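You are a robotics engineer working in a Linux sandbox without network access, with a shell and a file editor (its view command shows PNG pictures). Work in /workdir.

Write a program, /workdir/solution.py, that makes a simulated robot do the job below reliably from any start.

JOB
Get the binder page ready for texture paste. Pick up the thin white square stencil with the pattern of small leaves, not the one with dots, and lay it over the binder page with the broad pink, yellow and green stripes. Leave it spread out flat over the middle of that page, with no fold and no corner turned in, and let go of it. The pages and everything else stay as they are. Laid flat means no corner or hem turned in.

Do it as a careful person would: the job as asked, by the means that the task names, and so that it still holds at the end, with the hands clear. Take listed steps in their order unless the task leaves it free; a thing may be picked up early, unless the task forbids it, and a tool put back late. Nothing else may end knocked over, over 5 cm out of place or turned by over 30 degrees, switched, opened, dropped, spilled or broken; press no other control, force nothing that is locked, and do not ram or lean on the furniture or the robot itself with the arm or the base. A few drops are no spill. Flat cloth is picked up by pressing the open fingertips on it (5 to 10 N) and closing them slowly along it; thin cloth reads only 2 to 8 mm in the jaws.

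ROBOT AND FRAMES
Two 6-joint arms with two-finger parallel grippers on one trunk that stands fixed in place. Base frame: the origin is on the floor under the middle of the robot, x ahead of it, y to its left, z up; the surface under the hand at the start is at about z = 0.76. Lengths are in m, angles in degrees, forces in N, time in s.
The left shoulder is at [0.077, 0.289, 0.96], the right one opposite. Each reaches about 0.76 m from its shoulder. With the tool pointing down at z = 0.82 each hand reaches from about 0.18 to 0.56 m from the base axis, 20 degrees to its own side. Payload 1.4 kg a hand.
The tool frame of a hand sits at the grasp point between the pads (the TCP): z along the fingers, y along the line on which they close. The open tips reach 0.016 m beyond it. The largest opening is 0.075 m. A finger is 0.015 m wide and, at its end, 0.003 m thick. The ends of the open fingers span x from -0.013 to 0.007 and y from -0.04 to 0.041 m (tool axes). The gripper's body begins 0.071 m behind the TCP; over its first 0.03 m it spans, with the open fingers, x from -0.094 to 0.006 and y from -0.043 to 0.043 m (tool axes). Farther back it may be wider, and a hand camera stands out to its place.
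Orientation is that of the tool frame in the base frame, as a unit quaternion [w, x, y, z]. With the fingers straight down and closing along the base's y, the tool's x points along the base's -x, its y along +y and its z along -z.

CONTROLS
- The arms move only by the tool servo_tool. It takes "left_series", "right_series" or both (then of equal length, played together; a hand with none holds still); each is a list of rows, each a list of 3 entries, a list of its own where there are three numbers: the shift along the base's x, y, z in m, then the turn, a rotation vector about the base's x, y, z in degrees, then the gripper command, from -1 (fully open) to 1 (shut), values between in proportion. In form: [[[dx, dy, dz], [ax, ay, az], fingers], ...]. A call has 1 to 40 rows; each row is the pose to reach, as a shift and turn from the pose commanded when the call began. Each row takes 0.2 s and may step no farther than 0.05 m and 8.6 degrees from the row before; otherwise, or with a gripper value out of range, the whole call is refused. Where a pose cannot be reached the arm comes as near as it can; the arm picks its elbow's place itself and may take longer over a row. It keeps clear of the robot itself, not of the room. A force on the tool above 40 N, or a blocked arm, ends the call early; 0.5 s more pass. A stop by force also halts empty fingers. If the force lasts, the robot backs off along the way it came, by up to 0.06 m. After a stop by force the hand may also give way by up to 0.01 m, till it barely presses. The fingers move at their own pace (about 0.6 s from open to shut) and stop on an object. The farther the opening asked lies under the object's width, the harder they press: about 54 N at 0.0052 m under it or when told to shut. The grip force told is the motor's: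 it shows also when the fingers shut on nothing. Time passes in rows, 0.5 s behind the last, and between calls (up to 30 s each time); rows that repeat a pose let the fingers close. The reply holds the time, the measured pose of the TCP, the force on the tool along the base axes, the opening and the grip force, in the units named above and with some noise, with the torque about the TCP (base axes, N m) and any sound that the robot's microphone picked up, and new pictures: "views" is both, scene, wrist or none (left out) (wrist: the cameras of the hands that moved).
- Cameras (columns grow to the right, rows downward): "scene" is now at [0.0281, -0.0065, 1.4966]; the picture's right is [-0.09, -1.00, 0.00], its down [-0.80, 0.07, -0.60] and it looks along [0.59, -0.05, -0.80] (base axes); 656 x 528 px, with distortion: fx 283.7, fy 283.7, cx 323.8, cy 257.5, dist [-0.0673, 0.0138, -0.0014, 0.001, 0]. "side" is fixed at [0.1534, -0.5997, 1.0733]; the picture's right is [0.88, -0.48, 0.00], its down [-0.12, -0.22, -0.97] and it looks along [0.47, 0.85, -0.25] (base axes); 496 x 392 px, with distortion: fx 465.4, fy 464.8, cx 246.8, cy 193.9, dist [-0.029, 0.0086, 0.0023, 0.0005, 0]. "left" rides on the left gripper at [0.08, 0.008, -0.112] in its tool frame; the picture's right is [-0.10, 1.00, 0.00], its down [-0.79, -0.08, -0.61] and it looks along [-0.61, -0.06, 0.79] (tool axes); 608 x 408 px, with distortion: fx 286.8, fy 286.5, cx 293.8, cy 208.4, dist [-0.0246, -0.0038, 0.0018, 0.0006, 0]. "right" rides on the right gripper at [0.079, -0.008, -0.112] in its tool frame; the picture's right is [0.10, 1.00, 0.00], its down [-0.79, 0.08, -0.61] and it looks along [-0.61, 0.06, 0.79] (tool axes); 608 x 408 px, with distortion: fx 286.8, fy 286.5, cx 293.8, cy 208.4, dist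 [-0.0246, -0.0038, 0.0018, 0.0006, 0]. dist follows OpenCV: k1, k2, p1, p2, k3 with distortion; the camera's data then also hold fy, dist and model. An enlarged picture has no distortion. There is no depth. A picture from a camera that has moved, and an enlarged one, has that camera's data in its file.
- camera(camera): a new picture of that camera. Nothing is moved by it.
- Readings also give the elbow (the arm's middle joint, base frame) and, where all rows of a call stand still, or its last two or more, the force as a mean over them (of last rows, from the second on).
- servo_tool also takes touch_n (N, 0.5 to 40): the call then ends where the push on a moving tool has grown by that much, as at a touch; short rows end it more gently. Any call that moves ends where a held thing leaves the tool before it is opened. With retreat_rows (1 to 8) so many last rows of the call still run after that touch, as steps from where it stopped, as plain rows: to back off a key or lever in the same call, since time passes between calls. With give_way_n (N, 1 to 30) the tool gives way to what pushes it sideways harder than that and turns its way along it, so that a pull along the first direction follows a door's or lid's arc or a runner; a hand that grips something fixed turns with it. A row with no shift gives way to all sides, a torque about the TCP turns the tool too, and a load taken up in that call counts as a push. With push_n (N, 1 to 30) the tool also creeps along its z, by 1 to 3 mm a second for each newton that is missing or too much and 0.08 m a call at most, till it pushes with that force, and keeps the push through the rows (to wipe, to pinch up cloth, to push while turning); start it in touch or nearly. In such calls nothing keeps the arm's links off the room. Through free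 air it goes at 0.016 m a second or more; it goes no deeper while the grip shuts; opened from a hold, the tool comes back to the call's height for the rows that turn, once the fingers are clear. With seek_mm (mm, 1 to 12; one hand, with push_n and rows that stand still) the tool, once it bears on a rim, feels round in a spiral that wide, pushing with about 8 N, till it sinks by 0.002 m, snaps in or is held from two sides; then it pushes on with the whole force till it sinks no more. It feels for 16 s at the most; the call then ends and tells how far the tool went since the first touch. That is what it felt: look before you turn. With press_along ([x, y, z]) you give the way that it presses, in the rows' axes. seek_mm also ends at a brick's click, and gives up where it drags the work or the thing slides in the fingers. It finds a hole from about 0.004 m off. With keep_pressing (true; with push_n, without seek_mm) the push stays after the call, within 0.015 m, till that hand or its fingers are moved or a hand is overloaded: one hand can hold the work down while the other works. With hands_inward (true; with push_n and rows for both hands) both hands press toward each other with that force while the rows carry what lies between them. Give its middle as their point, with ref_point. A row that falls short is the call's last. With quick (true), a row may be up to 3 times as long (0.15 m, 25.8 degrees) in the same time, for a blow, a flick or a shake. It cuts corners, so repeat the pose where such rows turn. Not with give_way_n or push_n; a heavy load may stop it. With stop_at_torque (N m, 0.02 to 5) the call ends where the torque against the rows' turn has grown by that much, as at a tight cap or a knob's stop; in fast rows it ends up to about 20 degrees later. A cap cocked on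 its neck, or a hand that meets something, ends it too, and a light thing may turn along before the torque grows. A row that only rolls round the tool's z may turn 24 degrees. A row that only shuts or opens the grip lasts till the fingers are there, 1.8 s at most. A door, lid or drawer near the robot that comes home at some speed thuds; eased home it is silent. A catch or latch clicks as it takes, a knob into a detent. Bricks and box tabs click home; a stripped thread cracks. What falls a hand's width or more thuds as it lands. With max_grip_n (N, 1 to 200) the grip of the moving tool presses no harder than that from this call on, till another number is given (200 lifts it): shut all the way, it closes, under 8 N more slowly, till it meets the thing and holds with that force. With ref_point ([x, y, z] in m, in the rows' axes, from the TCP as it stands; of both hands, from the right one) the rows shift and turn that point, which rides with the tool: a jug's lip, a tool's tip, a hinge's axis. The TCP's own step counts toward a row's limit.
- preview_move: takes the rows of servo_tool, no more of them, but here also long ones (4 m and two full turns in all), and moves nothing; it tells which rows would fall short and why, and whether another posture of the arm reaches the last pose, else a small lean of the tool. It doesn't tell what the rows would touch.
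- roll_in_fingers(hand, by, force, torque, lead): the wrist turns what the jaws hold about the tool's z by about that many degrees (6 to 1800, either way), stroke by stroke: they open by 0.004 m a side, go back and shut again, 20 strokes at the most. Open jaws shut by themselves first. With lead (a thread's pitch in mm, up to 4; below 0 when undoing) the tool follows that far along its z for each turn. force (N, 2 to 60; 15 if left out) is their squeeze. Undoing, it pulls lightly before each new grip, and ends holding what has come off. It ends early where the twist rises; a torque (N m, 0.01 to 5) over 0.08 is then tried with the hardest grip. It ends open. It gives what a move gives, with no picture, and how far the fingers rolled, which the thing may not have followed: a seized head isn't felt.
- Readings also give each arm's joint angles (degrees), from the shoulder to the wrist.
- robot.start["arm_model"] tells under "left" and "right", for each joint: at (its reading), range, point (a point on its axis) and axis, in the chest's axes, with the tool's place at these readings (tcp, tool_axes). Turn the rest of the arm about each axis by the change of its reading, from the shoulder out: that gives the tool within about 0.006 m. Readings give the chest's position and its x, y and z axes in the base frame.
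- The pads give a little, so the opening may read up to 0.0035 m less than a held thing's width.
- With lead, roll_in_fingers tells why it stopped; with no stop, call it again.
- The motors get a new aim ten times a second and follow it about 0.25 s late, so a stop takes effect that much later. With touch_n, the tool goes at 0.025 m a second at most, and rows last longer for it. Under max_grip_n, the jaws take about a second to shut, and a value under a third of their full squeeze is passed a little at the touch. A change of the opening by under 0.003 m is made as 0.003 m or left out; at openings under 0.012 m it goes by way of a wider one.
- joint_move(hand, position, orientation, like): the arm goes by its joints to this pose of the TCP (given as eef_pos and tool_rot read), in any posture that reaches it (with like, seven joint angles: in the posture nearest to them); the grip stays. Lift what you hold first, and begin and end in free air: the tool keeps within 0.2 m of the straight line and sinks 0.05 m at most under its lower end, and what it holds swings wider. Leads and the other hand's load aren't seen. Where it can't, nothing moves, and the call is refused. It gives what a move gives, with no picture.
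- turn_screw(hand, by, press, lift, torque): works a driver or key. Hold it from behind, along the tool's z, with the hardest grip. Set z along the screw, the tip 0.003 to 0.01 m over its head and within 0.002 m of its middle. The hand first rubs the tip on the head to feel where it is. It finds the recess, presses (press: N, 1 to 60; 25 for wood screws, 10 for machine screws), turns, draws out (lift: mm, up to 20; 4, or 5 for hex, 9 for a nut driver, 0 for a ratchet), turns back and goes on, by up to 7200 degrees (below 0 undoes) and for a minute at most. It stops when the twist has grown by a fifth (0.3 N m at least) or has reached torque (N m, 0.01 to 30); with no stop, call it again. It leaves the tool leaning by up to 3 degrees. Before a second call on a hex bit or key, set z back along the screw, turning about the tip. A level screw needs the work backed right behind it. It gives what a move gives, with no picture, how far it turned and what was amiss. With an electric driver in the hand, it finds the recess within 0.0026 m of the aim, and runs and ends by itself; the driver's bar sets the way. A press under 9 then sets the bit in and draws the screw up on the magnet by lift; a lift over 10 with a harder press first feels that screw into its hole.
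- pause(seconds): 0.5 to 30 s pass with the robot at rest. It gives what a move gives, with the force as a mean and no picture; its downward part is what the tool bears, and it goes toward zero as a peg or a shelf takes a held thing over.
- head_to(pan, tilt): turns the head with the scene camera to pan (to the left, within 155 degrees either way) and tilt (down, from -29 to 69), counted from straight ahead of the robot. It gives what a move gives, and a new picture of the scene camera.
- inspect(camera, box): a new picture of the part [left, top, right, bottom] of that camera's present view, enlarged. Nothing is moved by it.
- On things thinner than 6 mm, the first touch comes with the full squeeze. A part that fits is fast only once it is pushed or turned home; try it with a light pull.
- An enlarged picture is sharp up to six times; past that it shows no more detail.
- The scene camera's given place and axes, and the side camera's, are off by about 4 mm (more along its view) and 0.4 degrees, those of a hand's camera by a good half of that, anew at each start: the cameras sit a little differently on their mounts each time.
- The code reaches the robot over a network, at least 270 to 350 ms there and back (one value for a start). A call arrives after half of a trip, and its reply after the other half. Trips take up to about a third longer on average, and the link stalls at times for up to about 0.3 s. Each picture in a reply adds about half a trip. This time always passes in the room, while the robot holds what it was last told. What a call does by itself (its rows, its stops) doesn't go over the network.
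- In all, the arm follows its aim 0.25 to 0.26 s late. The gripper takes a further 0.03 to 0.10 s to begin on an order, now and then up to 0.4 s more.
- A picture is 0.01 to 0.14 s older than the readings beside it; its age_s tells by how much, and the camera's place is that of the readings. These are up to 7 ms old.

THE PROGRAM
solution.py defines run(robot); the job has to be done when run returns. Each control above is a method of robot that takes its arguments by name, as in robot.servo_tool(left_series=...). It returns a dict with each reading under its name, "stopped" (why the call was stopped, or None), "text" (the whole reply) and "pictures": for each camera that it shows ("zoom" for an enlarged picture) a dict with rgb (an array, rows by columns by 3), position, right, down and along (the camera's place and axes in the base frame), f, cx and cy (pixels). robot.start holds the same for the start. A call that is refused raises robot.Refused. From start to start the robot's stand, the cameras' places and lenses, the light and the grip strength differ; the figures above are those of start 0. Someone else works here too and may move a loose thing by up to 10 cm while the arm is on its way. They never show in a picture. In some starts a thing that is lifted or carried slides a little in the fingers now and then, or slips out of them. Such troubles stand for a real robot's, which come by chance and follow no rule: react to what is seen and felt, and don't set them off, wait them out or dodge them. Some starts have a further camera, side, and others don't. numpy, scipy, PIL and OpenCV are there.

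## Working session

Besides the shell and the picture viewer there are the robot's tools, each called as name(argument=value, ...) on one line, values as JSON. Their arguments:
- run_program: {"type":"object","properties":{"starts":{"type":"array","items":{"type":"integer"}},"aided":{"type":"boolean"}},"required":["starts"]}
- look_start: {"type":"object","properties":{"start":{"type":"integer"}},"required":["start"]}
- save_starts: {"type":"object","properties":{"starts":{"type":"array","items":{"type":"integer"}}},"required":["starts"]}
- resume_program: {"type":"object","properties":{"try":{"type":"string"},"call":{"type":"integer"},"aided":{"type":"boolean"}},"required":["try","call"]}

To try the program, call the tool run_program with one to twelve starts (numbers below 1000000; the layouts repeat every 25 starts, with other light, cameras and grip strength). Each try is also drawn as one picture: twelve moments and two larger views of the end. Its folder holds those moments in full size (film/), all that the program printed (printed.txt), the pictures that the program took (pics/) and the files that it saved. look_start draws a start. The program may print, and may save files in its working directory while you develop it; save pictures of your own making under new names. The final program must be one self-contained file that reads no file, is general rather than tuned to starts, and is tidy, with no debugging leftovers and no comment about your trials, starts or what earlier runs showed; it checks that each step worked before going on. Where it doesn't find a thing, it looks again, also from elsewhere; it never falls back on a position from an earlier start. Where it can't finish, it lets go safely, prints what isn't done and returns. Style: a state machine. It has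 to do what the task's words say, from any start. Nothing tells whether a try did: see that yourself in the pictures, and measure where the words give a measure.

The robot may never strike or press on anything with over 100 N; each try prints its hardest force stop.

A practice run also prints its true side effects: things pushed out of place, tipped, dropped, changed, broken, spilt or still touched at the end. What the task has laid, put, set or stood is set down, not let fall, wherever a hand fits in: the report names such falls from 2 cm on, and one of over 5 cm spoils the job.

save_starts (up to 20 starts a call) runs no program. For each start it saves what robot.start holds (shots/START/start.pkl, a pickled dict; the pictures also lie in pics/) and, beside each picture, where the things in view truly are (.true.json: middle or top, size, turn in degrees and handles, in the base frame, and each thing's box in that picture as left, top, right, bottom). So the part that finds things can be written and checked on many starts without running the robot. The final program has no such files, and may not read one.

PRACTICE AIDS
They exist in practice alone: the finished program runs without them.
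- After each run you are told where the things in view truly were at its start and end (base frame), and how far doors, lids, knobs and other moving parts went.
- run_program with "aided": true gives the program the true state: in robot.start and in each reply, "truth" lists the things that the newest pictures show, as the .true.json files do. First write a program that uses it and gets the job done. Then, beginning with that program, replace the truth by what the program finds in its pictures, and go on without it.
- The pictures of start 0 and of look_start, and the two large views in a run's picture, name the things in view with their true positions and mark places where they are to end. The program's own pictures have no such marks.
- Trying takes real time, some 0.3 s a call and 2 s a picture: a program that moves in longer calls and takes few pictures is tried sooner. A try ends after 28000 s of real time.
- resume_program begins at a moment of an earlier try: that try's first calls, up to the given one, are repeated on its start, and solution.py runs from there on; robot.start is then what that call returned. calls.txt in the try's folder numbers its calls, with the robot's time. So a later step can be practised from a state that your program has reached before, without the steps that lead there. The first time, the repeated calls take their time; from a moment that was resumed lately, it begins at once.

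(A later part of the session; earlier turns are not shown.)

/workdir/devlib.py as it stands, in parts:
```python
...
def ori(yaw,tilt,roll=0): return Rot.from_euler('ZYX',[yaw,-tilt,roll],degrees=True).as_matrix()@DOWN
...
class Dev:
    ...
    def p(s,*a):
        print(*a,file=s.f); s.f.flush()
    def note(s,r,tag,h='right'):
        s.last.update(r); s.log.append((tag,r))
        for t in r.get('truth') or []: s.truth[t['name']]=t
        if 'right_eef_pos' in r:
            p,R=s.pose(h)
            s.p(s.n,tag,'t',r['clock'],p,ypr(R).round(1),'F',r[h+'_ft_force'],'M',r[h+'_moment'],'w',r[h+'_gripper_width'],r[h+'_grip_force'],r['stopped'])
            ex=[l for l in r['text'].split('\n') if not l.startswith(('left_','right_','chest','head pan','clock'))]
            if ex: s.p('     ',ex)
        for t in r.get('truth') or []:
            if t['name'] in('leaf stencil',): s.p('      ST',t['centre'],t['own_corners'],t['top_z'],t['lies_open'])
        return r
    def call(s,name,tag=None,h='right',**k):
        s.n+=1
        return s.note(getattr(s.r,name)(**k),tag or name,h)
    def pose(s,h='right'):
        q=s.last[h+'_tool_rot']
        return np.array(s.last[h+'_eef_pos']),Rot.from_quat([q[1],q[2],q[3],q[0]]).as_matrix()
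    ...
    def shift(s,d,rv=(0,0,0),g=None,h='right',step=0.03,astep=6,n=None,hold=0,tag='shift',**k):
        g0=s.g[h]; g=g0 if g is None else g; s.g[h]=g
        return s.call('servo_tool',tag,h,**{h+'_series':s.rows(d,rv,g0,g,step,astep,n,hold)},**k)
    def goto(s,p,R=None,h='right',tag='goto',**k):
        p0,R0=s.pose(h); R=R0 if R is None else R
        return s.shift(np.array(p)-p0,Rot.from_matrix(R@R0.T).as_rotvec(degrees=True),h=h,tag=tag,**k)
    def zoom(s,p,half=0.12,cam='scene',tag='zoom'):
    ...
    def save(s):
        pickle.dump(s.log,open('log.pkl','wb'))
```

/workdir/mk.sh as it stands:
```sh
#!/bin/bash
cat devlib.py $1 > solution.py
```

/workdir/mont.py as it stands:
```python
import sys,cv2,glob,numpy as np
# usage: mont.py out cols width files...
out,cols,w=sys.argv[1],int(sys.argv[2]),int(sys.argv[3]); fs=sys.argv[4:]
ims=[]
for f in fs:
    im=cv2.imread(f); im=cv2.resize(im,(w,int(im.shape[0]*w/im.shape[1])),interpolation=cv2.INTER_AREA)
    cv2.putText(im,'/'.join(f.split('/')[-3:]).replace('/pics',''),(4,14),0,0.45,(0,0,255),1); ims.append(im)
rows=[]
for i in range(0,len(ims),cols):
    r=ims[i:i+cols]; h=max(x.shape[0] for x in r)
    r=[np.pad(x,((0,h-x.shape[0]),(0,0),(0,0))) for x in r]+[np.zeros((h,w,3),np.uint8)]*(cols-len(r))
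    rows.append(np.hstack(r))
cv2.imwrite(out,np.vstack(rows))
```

```bash
cd /workdir; d=runs/004_start0; ls $d $d/pics | grep -v json | tr '\n' ' '; cat $d/log.txt; python3 mont.py v/a.png 3 520 $d/pics/00{5,7,8}_right.png $d/pics/00{5,7}_side.png $d/pics/009_zoom.png $d/pics/011_right.png $d/pics/011_side.png $d/pics/012_zoom.png
```

```text
runs/004_start0: calls.txt film film.png log.pkl log.txt pics printed.txt solution.py  runs/004_start0/pics: 000_left.png 000_right.png 000_scene.png 000_side.png 002_scene.png 003_right.png 004_right.png 004_scene.png 005_right.png 005_scene.png 006_right.png 007_right.png 007_scene.png 008_right.png 008_scene.png 009_zoom.png 010_right.png 010_scene.png 011_right.png 011_scene.png 012_zoom.png 0 start t 0.0 [ 0.3124 -0.1197  0.9708] [ 0.1  0.6 -0. ] F [-0.8, -0.9, -0.1] M [0.01, 0.02, -0.02] w 0.075 0.0 None
      ST [0.38, -0.15, 0.76] [[0.3, -0.077, 0.76], [0.307, -0.23, 0.76], [0.46, -0.223, 0.76], [0.453, -0.07, 0.76]] 0.76 1.0
1 goto t 2.3 [0.2612 0.3321 0.9995] [-0.2 -0.1  0.2] F [2.2, -0.7, 1.0] M [0.05, -0.07, 0.05] w 0.075 0.2 None
      ["left joints allow a turn about the tool's z of: [120.0, -130.0]"]
      ST [0.38, -0.15, 0.76] [[0.3, -0.077, 0.76], [0.307, -0.23, 0.76], [0.46, -0.223, 0.76], [0.453, -0.07, 0.76]] 0.76 1.0
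2 head_to t 3.8 [ 0.3125 -0.1197  0.9708] [ 0.1  0.6 -0. ] F [0.1, 0.2, 0.0] M [0.04, -0.01, 0.0] w 0.075 0.2 None
      ST [0.38, -0.15, 0.76] [[0.3, -0.077, 0.76], [0.307, -0.23, 0.76], [0.46, -0.223, 0.76], [0.453, -0.07, 0.76]] 0.76 1.0
3 goto t 5.9 [ 0.3236 -0.1516  0.8588] [ 2.8 24.3  0.2] F [3.2, 3.4, 0.6] M [0.01, 0.12, 0.0] w 0.075 0.1 None
      ["right joints allow a turn about the tool's z of: [90.0, -150.0]"]
      ST [0.38, -0.15, 0.76] [[0.3, -0.077, 0.76], [0.307, -0.23, 0.76], [0.46, -0.223, 0.76], [0.453, -0.07, 0.76]] 0.76 1.0
4 goto t 7.5 [ 0.3275 -0.1514  0.8048] [ 2.8 26.1  0.8] F [0.1, -0.1, 3.3] M [-0.01, 0.08, -0.03] w 0.075 0.1 None
      ["right joints allow a turn about the tool's z of: [90.0, -150.0]"]
      ST [0.38, -0.15, 0.76] [[0.3, -0.077, 0.76], [0.307, -0.23, 0.76], [0.46, -0.223, 0.76], [0.453, -0.07, 0.76]] 0.76 1.0
5 touch t 10.2 [ 0.3292 -0.1495  0.7841] [ 3.  26.5  1. ] F [0.8, 0.9, -0.8] M [0.02, 0.07, 0.04] w 0.075 0.0 stopped in row 7 (right hand): the force on the tool changed by as much as was asked; the commanded pose now lies on the row's line, as far along as the tool got
      ["right joints allow a turn about the tool's z of: [90.0, -150.0]", "stopped in row 7 (right hand): the force on the tool changed by as much as was asked; the commanded pose now lies on the row's line, as far along as the tool got"]
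      ST [0.382, -0.15, 0.76] [[0.305, -0.075, 0.76], [0.307, -0.227, 0.76], [0.46, -0.224, 0.76], [0.457, -0.072, 0.76]] 0.76 1.0
6 push t 12.4 [ 0.3393 -0.1446  0.7827] [ 2.3 28.1  2.1] F [-4.7, -1.5, 5.9] M [0.08, 0.08, -0.03] w 0.075 0.0 None
      ["right joints allow a turn about the tool's z of: [90.0, -150.0]"]
      ST [0.391, -0.146, 0.76] [[0.317, -0.068, 0.76], [0.313, -0.22, 0.76], [0.466, -0.224, 0.76], [0.469, -0.071, 0.76]] 0.76 1.0
7 half t 16.4 [ 0.3533 -0.1399  0.7823] [ 1.8 30.1  2.7] F [-3.8, -1.9, 9.6] M [0.02, 0.1, 0.0] w 0.0359 0.5 None
      ["right joints allow a turn about the tool's z of: [90.0, -150.0]"]
      ST [0.405, -0.15, 0.765] [[0.331, -0.082, 0.76], [0.322, -0.207, 0.76], [0.473, -0.231, 0.764], [0.484, -0.079, 0.763]] 0.783 0.94
8 shut t 26.2 [ 0.3631 -0.1373  0.7823] [ 1.5 31.8  3.2] F [-3.4, 0.0, 11.2] M [-0.06, 0.0, 0.01] w 0.0018 27.0 None
      ["right joints allow a turn about the tool's z of: [90.0, -150.0]"]
      ST [0.413, -0.139, 0.771] [[0.338, -0.107, 0.781], [0.341, -0.192, 0.769], [0.487, -0.202, 0.761], [0.476, -0.062, 0.768]] 0.793 0.73
      ST [0.413, -0.139, 0.771] [[0.338, -0.107, 0.781], [0.341, -0.192, 0.769], [0.487, -0.202, 0.761], [0.476, -0.062, 0.768]] 0.793 0.73
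10 lift t 29.2 [ 0.342  -0.1498  0.7895] [ 3.  26.9  0.2] F [0.8, 0.1, -1.9] M [-0.05, -0.09, -0.02] w 0.0018 27.3 None
      ["right joints allow a turn about the tool's z of: [90.0, -150.0]"]
      ST [0.389, -0.151, 0.77] [[0.31, -0.119, 0.77], [0.315, -0.203, 0.76], [0.465, -0.211, 0.761], [0.447, -0.07, 0.764]] 0.797 0.76
11 lift t 31.8 [ 0.3365 -0.1524  0.8463] [ 3.3 25.4 -0.2] F [-0.1, -0.1, -1.8] M [0.03, -0.07, 0.0] w 0.0018 27.1 None
      ["right joints allow a turn about the tool's z of: [90.0, -150.0]"]
      ST [0.382, -0.151, 0.812] [[0.31, -0.151, 0.78], [0.305, -0.18, 0.784], [0.454, -0.189, 0.767], [0.44, -0.079, 0.794]] 0.854 0.45
      ST [0.382, -0.151, 0.812] [[0.31, -0.151, 0.78], [0.305, -0.18, 0.784], [0.454, -0.189, 0.767], [0.44, -0.079, 0.794]] 0.854 0.45[ WARN:0@0.047] global loadsave.cpp:275 findDecoder imread_('runs/004_start0/pics/005_side.png'): can't open/read file: check file path/integrity
Traceback (most recent call last):
  File "/workdir/mont.py", line 6, in <module>
    im=cv2.imread(f); im=cv2.resize(im,(w,int(im.shape[0]*w/im.shape[1])),interpolation=cv2.INTER_AREA)
                                              ^^^^^^^^
AttributeError: 'NoneType' object has no attribute 'shape'
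```

View /workdir/v/a.png

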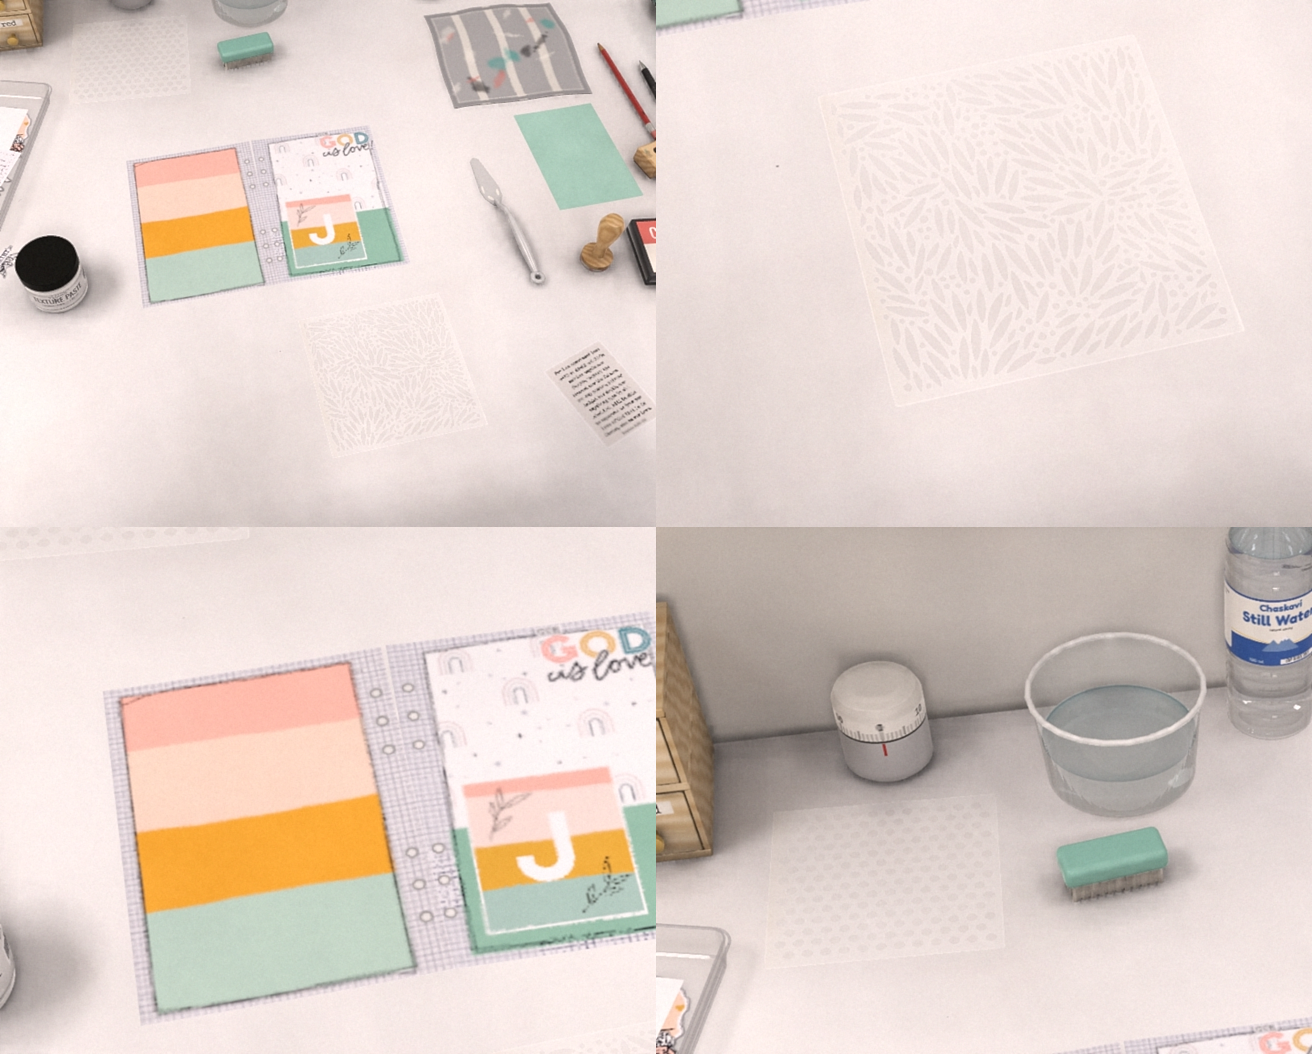

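```bash
cd /workdir; d=runs/004_start0; python3 mont.py v/a.png 3 480 $d/pics/00{5,7,8}_right.png $d/pics/009_zoom.png $d/pics/011_right.png $d/pics/012_zoom.png
```

```text
(no output)
```

View /workdir/v/a.png

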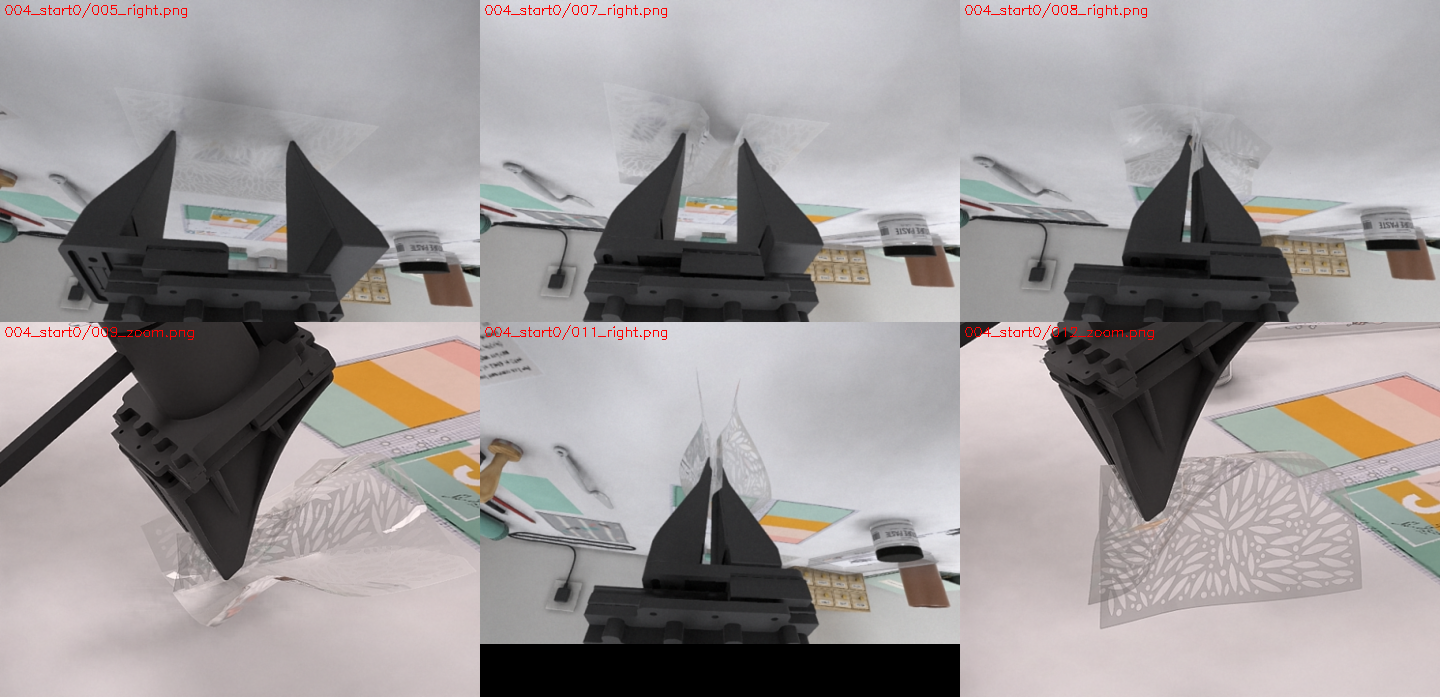

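```bash
cd /workdir; cat > e2.py <<'E'
def run(robot):
    D=Dev(robot); D.g['right']=1
    D.last.update(pickle.load(open('/workdir/runs/004_start0/log.pkl','rb'))[-2][1]) if 'right_eef_pos' not in robot.start else None
    D.call('camera',camera='side'); D.call('camera',camera='scene')
    D.shift([0,0,0.06],step=0.01,tag='lift',views='wrist')
    D.zoom([0.38,-0.15,0.86],0.1,'side')
    R=ori(3,33)
    D.goto([0.545,0.014,0.90],R,step=0.02,views='both')
    D.zoom([0.6,0.0,0.82],0.1,'side')
    for z in (0.85,0.825,0.80,0.79):
        D.goto([0.545,0.014,z],R,step=0.01,views='wrist')
        D.zoom([0.6,0.0,0.80],0.1,'side')
    D.shift([0,0,0],g=0,n=6,tag='half',views='wrist')
    D.zoom([0.6,0.0,0.80],0.1,'side')
    D.shift([0,0,0],g=-1,n=6,tag='open',views='wrist')
    D.zoom([0.6,0.0,0.80],0.1,'side')
    D.shift([-0.03,0,0.08],step=0.01,tag='up',views='both')
    D.zoom([0.6,0.0,0.80],0.1,'side')
    D.shift([-0.15,-0.25,0.08],tag='away',views='both')
    D.zoom([0.6,0.0,0.76],0.14,'scene')
    D.save()
E
sed -i 's/^    D.last.update(pickle.*$//' e2.py
./mk.sh e2.py
```

```text
(no output)
```

resume_program(try="004_start0", call=11, aided=true)

```text
start 0: the program ran to its end; ended at 70 s after 22 calls; force stops 0; side effects: none; picture: runs/005_start0/film.png
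truly, at the start (base frame, m): leaf stencil middle [0.38, -0.15, 0.76], its own corners [[0.3, -0.077, 0.76], [0.307, -0.23, 0.76], [0.46, -0.223, 0.76], [0.453, -0.07, 0.76]], 100% lying open; spot of the striped binder page top [0.602, 0.016, 0.76], turned -90.0 degrees; jar lid middle [0.535, 0.173, 0.809], turned -78.0 degrees; texture paste jar middle [0.535, 0.173, 0.786], turned -78.0 degrees; heart print wing cutout middle [0.45, 0.281, 0.761], its own corners [[0.435, 0.302, 0.76], [0.426, 0.27, 0.761], [0.463, 0.247, 0.765], [0.477, 0.307, 0.76]], 100% lying open; tall verse card middle [0.32, -0.35, 0.76], its own corners [[0.263, -0.332, 0.76], [0.288, -0.4, 0.76], [0.377, -0.368, 0.76], [0.352, -0.3, 0.76]], 100% lying open; small lace butterfly middle [0.465, 0.29, 0.762], its own corners [[0.441, 0.31, 0.761], [0.441, 0.27, 0.762], [0.486, 0.261, 0.763], [0.491, 0.314, 0.761]], 100% lying open; seven-leaf sprig cutout middle [0.459, 0.308, 0.762], its own corners [[0.432, 0.326, 0.763], [0.441, 0.299, 0.762], [0.477, 0.291, 0.762], [0.486, 0.313, 0.762]], 100% lying open; long rose cutout middle [0.484, 0.298, 0.761], its own corners [[0.443, 0.326, 0.761], [0.471, 0.281, 0.761], [0.53, 0.276, 0.761], [0.466, 0.331, 0.761]], 100% lying open; thin-veined lace butterfly middle [0.493, 0.302, 0.762], its own corners [[0.473, 0.322, 0.763], [0.473, 0.286, 0.763], [0.513, 0.273, 0.762], [0.504, 0.335, 0.762]], 100% lying open; spotted lace butterfly middle [0.496, 0.302, 0.763], its own corners [[0.474, 0.322, 0.763], [0.474, 0.282, 0.763], [0.515, 0.264, 0.763], [0.515, 0.34, 0.763]], 100% lying open; narrow heart print cutout middle [0.502, 0.3, 0.76], its own corners [[0.478, 0.321, 0.76], [0.491, 0.273, 0.76], [0.504, 0.273, 0.76], [0.54, 0.312, 0.76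]], 100% lying open; word strip middle [0.557, 0.251, 0.762], its own corners [[0.51, 0.274, 0.761], [0.601, 0.221, 0.76], [0.605, 0.228, 0.76], [0.514, 0.281, 0.761]], 100% lying open; paste spatula middle [0.541, -0.322, 0.769], turned 6.0 degrees; long-winged lace butterfly middle [0.514, 0.313, 0.761], its own corners [[0.491, 0.33, 0.761], [0.496, 0.29, 0.762], [0.538, 0.29, 0.761], [0.529, 0.343, 0.762]], 100% lying open; rainbow binder page middle [0.605, -0.129, 0.761], its own corners [[0.5, -0.056, 0.761], [0.5, -0.202, 0.761], [0.71, -0.202, 0.761], [0.71, -0.057, 0.761]], 100% lying open
truly, at the end (base frame, m): leaf stencil middle [0.584, 0.018, 0.774], its own corners [[0.503, 0.078, 0.769], [0.509, -0.051, 0.765], [0.661, -0.054, 0.762], [0.653, 0.097, 0.762]], 95% lying open; spot of the striped binder page top [0.602, 0.016, 0.76], turned -90.0 degrees; tall verse card middle [0.32, -0.35, 0.76], its own corners [[0.263, -0.332, 0.76], [0.288, -0.4, 0.76], [0.377, -0.368, 0.76], [0.352, -0.3, 0.76]], 100% lying open; ink blending tool middle [0.47, -0.4, 0.797], turned -90.0 degrees; paste spatula middle [0.541, -0.322, 0.769], turned 6.0 degrees; coral ink pad lid middle [0.462, -0.482, 0.773], turned -97.0 degrees; heart print wing cutout middle [0.45, 0.281, 0.761], its own corners [[0.435, 0.302, 0.76], [0.426, 0.27, 0.761], [0.463, 0.247, 0.765], [0.477, 0.307, 0.76]], 100% lying open; coral ink pad middle [0.462, -0.482, 0.767], turned -97.0 degrees; seven-leaf sprig cutout middle [0.459, 0.308, 0.762], its own corners [[0.432, 0.326, 0.763], [0.441, 0.299, 0.762], [0.477, 0.291, 0.762], [0.486, 0.313, 0.762]], 100% lying open; small lace butterfly middle [0.465, 0.29, 0.762], its own corners [[0.441, 0.31, 0.761], [0.441, 0.27, 0.762], [0.486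, 0.261, 0.763], [0.491, 0.314, 0.761]], 100% lying open; rainbow binder page middle [0.605, -0.13, 0.761], its own corners [[0.499, -0.058, 0.761], [0.501, -0.204, 0.761], [0.71, -0.202, 0.761], [0.709, -0.056, 0.761]], 100% lying open; long rose cutout middle [0.484, 0.298, 0.761], its own corners [[0.443, 0.326, 0.761], [0.471, 0.281, 0.761], [0.53, 0.276, 0.761], [0.466, 0.331, 0.761]], 100% lying open; thin-veined lace butterfly middle [0.493, 0.302, 0.762], its own corners [[0.473, 0.322, 0.763], [0.473, 0.286, 0.763], [0.513, 0.273, 0.762], [0.504, 0.335, 0.762]], 100% lying open; spotted lace butterfly middle [0.496, 0.302, 0.763], its own corners [[0.474, 0.322, 0.763], [0.474, 0.282, 0.763], [0.515, 0.264, 0.763], [0.515, 0.34, 0.763]], 100% lying open; long-winged lace butterfly middle [0.514, 0.313, 0.761], its own corners [[0.491, 0.33, 0.761], [0.496, 0.29, 0.762], [0.538, 0.29, 0.761], [0.529, 0.343, 0.762]], 100% lying open; kraft card middle [0.5, 0.46, 0.761], its own corners [[0.452, 0.501, 0.761], [0.447, 0.426, 0.761], [0.548, 0.418, 0.761], [0.554, 0.494, 0.761]], 100% lying open
```

```bash
cd /workdir; d=runs/005_start0; grep -v "joints allow" $d/log.txt | uniq | cut -c1-170; ls $d/pics | grep zoom.png | tr '\n' ' '; python3 mont.py v/a.png 4 400 $(ls $d/pics/*zoom.png | tail -10) $(ls $d/pics/*right.png | tail -4 | head -2)
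```

```text
0 start t 31.8 [ 0.3365 -0.1523  0.8464] [ 3.3 25.4 -0.2] F [-0.7, 0.4, -2.5] M [-0.03, -0.03, 0.0] w 0.0018 26.7 None
      ST [0.382, -0.151, 0.812] [[0.31, -0.151, 0.78], [0.305, -0.18, 0.784], [0.454, -0.189, 0.767], [0.44, -0.079, 0.794]] 0.854 0.45
3 lift t 35.4 [ 0.3371 -0.1522  0.9048] [ 3.4 25.3 -0.1] F [0.6, -1.0, -2.6] M [0.02, -0.06, 0.04] w 0.0018 27.0 None
      ST [0.382, -0.151, 0.87] [[0.31, -0.151, 0.838], [0.305, -0.18, 0.842], [0.454, -0.189, 0.825], [0.44, -0.079, 0.852]] 0.912 0.45
      ST [0.382, -0.151, 0.87] [[0.31, -0.151, 0.838], [0.305, -0.179, 0.842], [0.454, -0.189, 0.825], [0.44, -0.079, 0.852]] 0.912 0.45
5 goto t 39.9 [0.5467 0.0148 0.9088] [ 2.6 33.8  1.2] F [-12.3, -9.4, -3.7] M [0.05, -0.05, 0.05] w 0.0018 26.5 None
      ST [0.594, 0.014, 0.873] [[0.527, 0.015, 0.832], [0.522, -0.014, 0.835], [0.671, -0.023, 0.837], [0.654, 0.086, 0.864]] 0.908 0.43
      ST [0.596, 0.015, 0.878] [[0.529, 0.016, 0.836], [0.524, -0.012, 0.839], [0.674, -0.021, 0.843], [0.656, 0.088, 0.871]] 0.913 0.43
7 goto t 43.0 [0.5465 0.0157 0.8535] [ 3.  33.2  0.1] F [3.0, 0.9, 2.4] M [0.0, 0.1, 0.02] w 0.0018 27.4 None
      ST [0.596, 0.015, 0.822] [[0.529, 0.016, 0.781], [0.524, -0.013, 0.784], [0.673, -0.023, 0.787], [0.656, 0.087, 0.813]] 0.857 0.43
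      ST [0.596, 0.015, 0.822] [[0.529, 0.016, 0.781], [0.524, -0.013, 0.784], [0.673, -0.022, 0.787], [0.656, 0.087, 0.813]] 0.857 0.43
9 goto t 45.2 [0.5472 0.0164 0.829 ] [ 2.7 33.8  0.3] F [4.6, 2.5, 1.5] M [0.0, 0.1, 0.05] w 0.0018 27.3 None
      ST [0.597, 0.019, 0.799] [[0.527, 0.022, 0.761], [0.527, -0.024, 0.766], [0.677, -0.01, 0.764], [0.65, 0.096, 0.791]] 0.833 0.47
      ST [0.597, 0.019, 0.799] [[0.527, 0.022, 0.761], [0.527, -0.025, 0.766], [0.677, -0.01, 0.764], [0.65, 0.096, 0.791]] 0.833 0.47
11 goto t 47.5 [0.5457 0.0143 0.8024] [ 2.7 33.4  0. ] F [1.8, 0.9, 2.4] M [-0.04, 0.08, 0.01] w 0.0018 27.5 None
      ST [0.595, 0.013, 0.779] [[0.516, 0.04, 0.763], [0.521, -0.036, 0.761], [0.674, -0.038, 0.761], [0.658, 0.086, 0.771]] 0.808 0.67
      ST [0.595, 0.013, 0.779] [[0.516, 0.041, 0.763], [0.521, -0.036, 0.761], [0.673, -0.038, 0.761], [0.658, 0.086, 0.771]] 0.808 0.67
13 goto t 49.5 [0.5469 0.0139 0.7927] [ 3.1 33.2  0.2] F [2.6, 1.6, 3.3] M [-0.03, 0.09, 0.0] w 0.0018 27.0 None
      ST [0.595, 0.014, 0.774] [[0.517, 0.045, 0.768], [0.522, -0.039, 0.761], [0.674, -0.04, 0.761], [0.657, 0.09, 0.768]] 0.8 0.69
15 half t 53.0 [0.545  0.0133 0.7872] [ 3.2 32.8 -0.2] F [1.8, 1.2, 2.0] M [0.0, 0.06, 0.0] w 0.0373 0.5 None
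      ST [0.595, 0.009, 0.769] [[0.516, 0.063, 0.773], [0.521, -0.06, 0.761], [0.673, -0.062, 0.765], [0.663, 0.089, 0.766]] 0.785 0.94
      ST [0.595, 0.008, 0.769] [[0.516, 0.063, 0.773], [0.52, -0.06, 0.761], [0.673, -0.062, 0.765], [0.664, 0.089, 0.766]] 0.785 0.94
17 open t 61.4 [0.5455 0.0133 0.7878] [ 3.2 33.  -0.4] F [0.5, -0.4, 2.3] M [0.05, 0.02, 0.02] w 0.075 0.0 None
      ST [0.594, 0.017, 0.769] [[0.522, 0.086, 0.772], [0.514, -0.047, 0.76], [0.665, -0.061, 0.764], [0.672, 0.09, 0.767]] 0.782 0.97
19 up t 64.8 [0.5117 0.0113 0.8516] [ 3.8 31.1 -0.9] F [6.5, 3.6, 0.3] M [0.07, -0.02, 0.03] w 0.075 0.1 None
      ST [0.584, 0.018, 0.774] [[0.503, 0.078, 0.769], [0.509, -0.051, 0.765], [0.661, -0.054, 0.762], [0.653, 0.097, 0.762]] 0.798 0.95
21 away t 68.8 [ 0.3636 -0.2385  0.9381] [ 3.6 31.8 -1.3] F [3.5, 0.9, 0.7] M [-0.01, -0.09, -0.04] w 0.075 0.1 None
      ST [0.584, 0.018, 0.774] [[0.503, 0.078, 0.769], [0.509, -0.051, 0.765], [0.661, -0.054, 0.762], [0.653, 0.097, 0.762]] 0.798 0.95
019_zoom.png 021_zoom.png 023_zoom.png 026_zoom.png 028_zoom.png 030_zoom.png 033_zoom.png 036_zoom.png 038_zoom.png 040_zoom.png 
```

View /workdir/v/a.png

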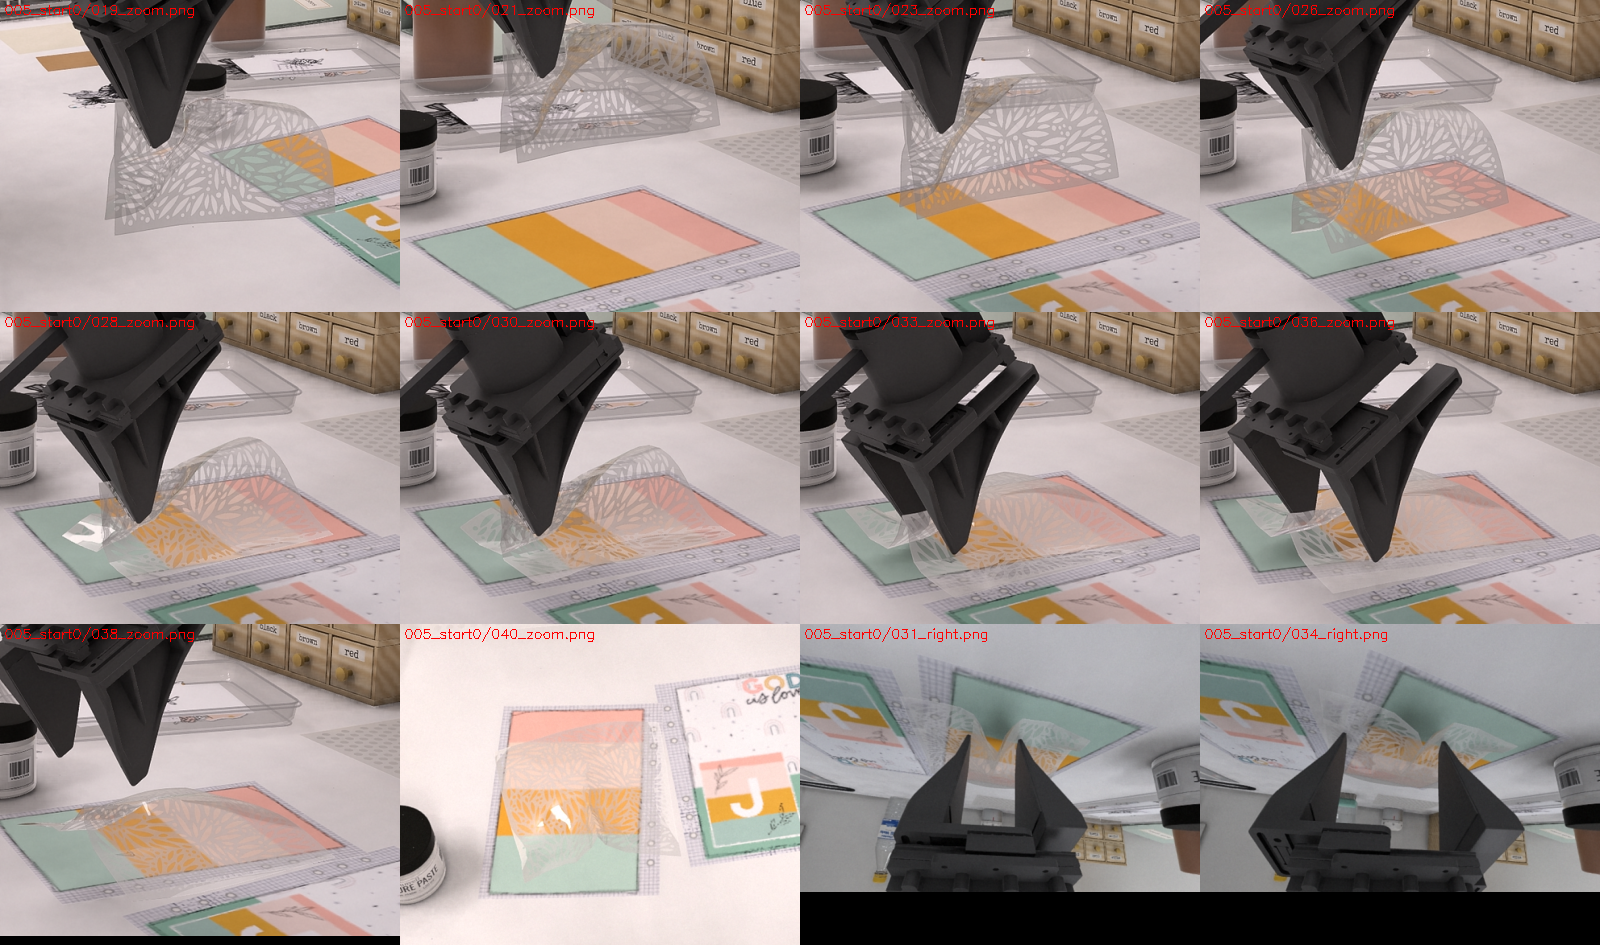

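```bash
cd /workdir; sed -i "s/if not l.startswith(('left_','right_','chest','head pan','clock'))/if not l.startswith(('left','right','chest','head pan','clock','stopped'))/" devlib.py; cat > e3.py <<'E'
def gw(w): return 1-2*w/0.075
def run(robot):
    D=Dev(robot)
    D.goto([0.26,0.33,1.0],h='left')
    D.call('head_to',pan=-10,tilt=55)
    R=ori(3,20)
    for w in (0.05,0.04,0.03,0.022,0.014):
        st=D.truth['leaf stencil']; c=np.array(st['centre']); oc=np.array(st['own_corners'])
        e=(oc[0]+oc[1])/2; yaw=np.degrees(np.arctan2(*(c-e)[1::-1])); R=ori(yaw,20)
        g=e+(c-e)*0.25; g[2]=0.76
        D.p('=== w',w)
        D.goto(g+[0,0,0.06],R)
        D.goto(g+[0,0,0.04],R)
        D.shift([0,0,-0.04],step=0.004,touch_n=5,tag='touch')
        D.shift([0,0,0],n=5,push_n=5,press_along=[0,0,-1],tag='push')
        D.shift([0,0,0],g=gw(w),n=12,push_n=5,press_along=[0,0,-1],tag='close',views='wrist')
        D.zoom(c,0.1,'side')
        D.shift([0,0,0.03],step=0.005,tag='lift')
        D.shift([0,0,0.07],step=0.01,tag='lift',views='wrist')
        D.zoom(c+[0,0,0.05],0.1,'side')
        D.goto([*D.pose()[0][:2],0.79],step=0.01,tag='down')
        D.shift([0,0,0],g=-1,n=6,tag='open')
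        D.shift([0,0,0.07],step=0.01,tag='up')
        D.zoom(c,0.1,'side')
    D.save()
E
./mk.sh e3.py
```

```text
(no output)
```

run_program(starts=[0], aided=true)

```text
start 0: the program ran to its end; ended at 136 s after 67 calls; force stops 0; side effects: none; picture: runs/006_start0/film.png
truly, at the start (base frame, m): leaf stencil middle [0.38, -0.15, 0.76], its own corners [[0.3, -0.077, 0.76], [0.307, -0.23, 0.76], [0.46, -0.223, 0.76], [0.453, -0.07, 0.76]], 100% lying open; spot of the striped binder page top [0.602, 0.016, 0.76], turned -90.0 degrees; jar lid middle [0.535, 0.173, 0.809], turned -78.0 degrees; texture paste jar middle [0.535, 0.173, 0.786], turned -78.0 degrees; heart print wing cutout middle [0.45, 0.281, 0.761], its own corners [[0.435, 0.302, 0.76], [0.426, 0.27, 0.761], [0.463, 0.247, 0.765], [0.477, 0.307, 0.76]], 100% lying open; tall verse card middle [0.32, -0.35, 0.76], its own corners [[0.263, -0.332, 0.76], [0.288, -0.4, 0.76], [0.377, -0.368, 0.76], [0.352, -0.3, 0.76]], 100% lying open; small lace butterfly middle [0.465, 0.29, 0.762], its own corners [[0.441, 0.31, 0.761], [0.441, 0.27, 0.762], [0.486, 0.261, 0.763], [0.491, 0.314, 0.761]], 100% lying open; seven-leaf sprig cutout middle [0.459, 0.308, 0.762], its own corners [[0.432, 0.326, 0.763], [0.441, 0.299, 0.762], [0.477, 0.291, 0.762], [0.486, 0.313, 0.762]], 100% lying open; long rose cutout middle [0.484, 0.298, 0.761], its own corners [[0.443, 0.326, 0.761], [0.471, 0.281, 0.761], [0.53, 0.276, 0.761], [0.466, 0.331, 0.761]], 100% lying open; thin-veined lace butterfly middle [0.493, 0.302, 0.762], its own corners [[0.473, 0.322, 0.763], [0.473, 0.286, 0.763], [0.513, 0.273, 0.762], [0.504, 0.335, 0.762]], 100% lying open; spotted lace butterfly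 middle [0.496, 0.302, 0.763], its own corners [[0.474, 0.322, 0.763], [0.474, 0.282, 0.763], [0.515, 0.264, 0.763], [0.515, 0.34, 0.763]], 100% lying open; narrow heart print cutout middle [0.502, 0.3, 0.76], its own corners [[0.478, 0.321, 0.76], [0.491, 0.273, 0.76], [0.504, 0.273, 0.76], [0.54, 0.312, 0.76]], 100% lying open; word strip middle [0.557, 0.251, 0.762], its own corners [[0.51, 0.274, 0.761], [0.601, 0.221, 0.76], [0.605, 0.228, 0.76], [0.514, 0.281, 0.761]], 100% lying open; paste spatula middle [0.541, -0.322, 0.769], turned 6.0 degrees; long-winged lace butterfly middle [0.514, 0.313, 0.761], its own corners [[0.491, 0.33, 0.761], [0.496, 0.29, 0.762], [0.538, 0.29, 0.761], [0.529, 0.343, 0.762]], 100% lying open; rainbow binder page middle [0.605, -0.129, 0.761], its own corners [[0.5, -0.056, 0.761], [0.5, -0.202, 0.761], [0.71, -0.202, 0.761], [0.71, -0.057, 0.761]], 100% lying open
truly, at the end (base frame, m): leaf stencil middle [0.392, -0.243, 0.767], its own corners [[0.319, -0.167, 0.764], [0.311, -0.311, 0.765], [0.463, -0.323, 0.76], [0.471, -0.171, 0.76]], 100% lying open; spot of the striped binder page top [0.602, 0.016, 0.76], turned -90.0 degrees; tall verse card middle [0.319, -0.363, 0.76], its own corners [[0.273, -0.326, 0.76], [0.271, -0.399, 0.76], [0.365, -0.401, 0.76], [0.367, -0.328, 0.76]], 100% lying open; ink blending tool middle [0.47, -0.4, 0.797], turned -90.0 degrees; paste spatula middle [0.541, -0.322, 0.769], turned 6.0 degrees; coral ink pad lid middle [0.462, -0.482, 0.773], turned -97.0 degrees; coral ink pad middle [0.462, -0.482, 0.767], turned -97.0 degrees; heart print wing cutout middle [0.45, 0.281, 0.761], its own corners [[0.435, 0.302, 0.76], [0.426, 0.27, 0.761], [0.463, 0.247, 0.765], [0.477, 0.307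, 0.76]], 100% lying open; rainbow binder page middle [0.605, -0.129, 0.761], its own corners [[0.5, -0.056, 0.761], [0.5, -0.202, 0.761], [0.71, -0.202, 0.761], [0.71, -0.057, 0.761]], 100% lying open; seven-leaf sprig cutout middle [0.459, 0.308, 0.762], its own corners [[0.432, 0.326, 0.763], [0.441, 0.299, 0.762], [0.477, 0.291, 0.762], [0.486, 0.313, 0.762]], 100% lying open; small lace butterfly middle [0.465, 0.29, 0.762], its own corners [[0.441, 0.31, 0.761], [0.441, 0.27, 0.762], [0.486, 0.261, 0.763], [0.491, 0.314, 0.761]], 100% lying open; long rose cutout middle [0.484, 0.298, 0.761], its own corners [[0.443, 0.326, 0.761], [0.471, 0.281, 0.761], [0.53, 0.276, 0.761], [0.466, 0.331, 0.761]], 100% lying open; thin-veined lace butterfly middle [0.493, 0.302, 0.762], its own corners [[0.473, 0.322, 0.763], [0.473, 0.286, 0.763], [0.513, 0.273, 0.762], [0.504, 0.335, 0.762]], 100% lying open; spotted lace butterfly middle [0.496, 0.302, 0.763], its own corners [[0.474, 0.322, 0.763], [0.474, 0.282, 0.763], [0.515, 0.264, 0.763], [0.515, 0.34, 0.763]], 100% lying open; long-winged lace butterfly middle [0.514, 0.313, 0.761], its own corners [[0.491, 0.33, 0.761], [0.496, 0.29, 0.762], [0.538, 0.29, 0.761], [0.529, 0.343, 0.762]], 100% lying open; kraft card middle [0.5, 0.46, 0.761], its own corners [[0.452, 0.501, 0.761], [0.447, 0.426, 0.761], [0.548, 0.418, 0.761], [0.554, 0.494, 0.761]], 100% lying open
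```

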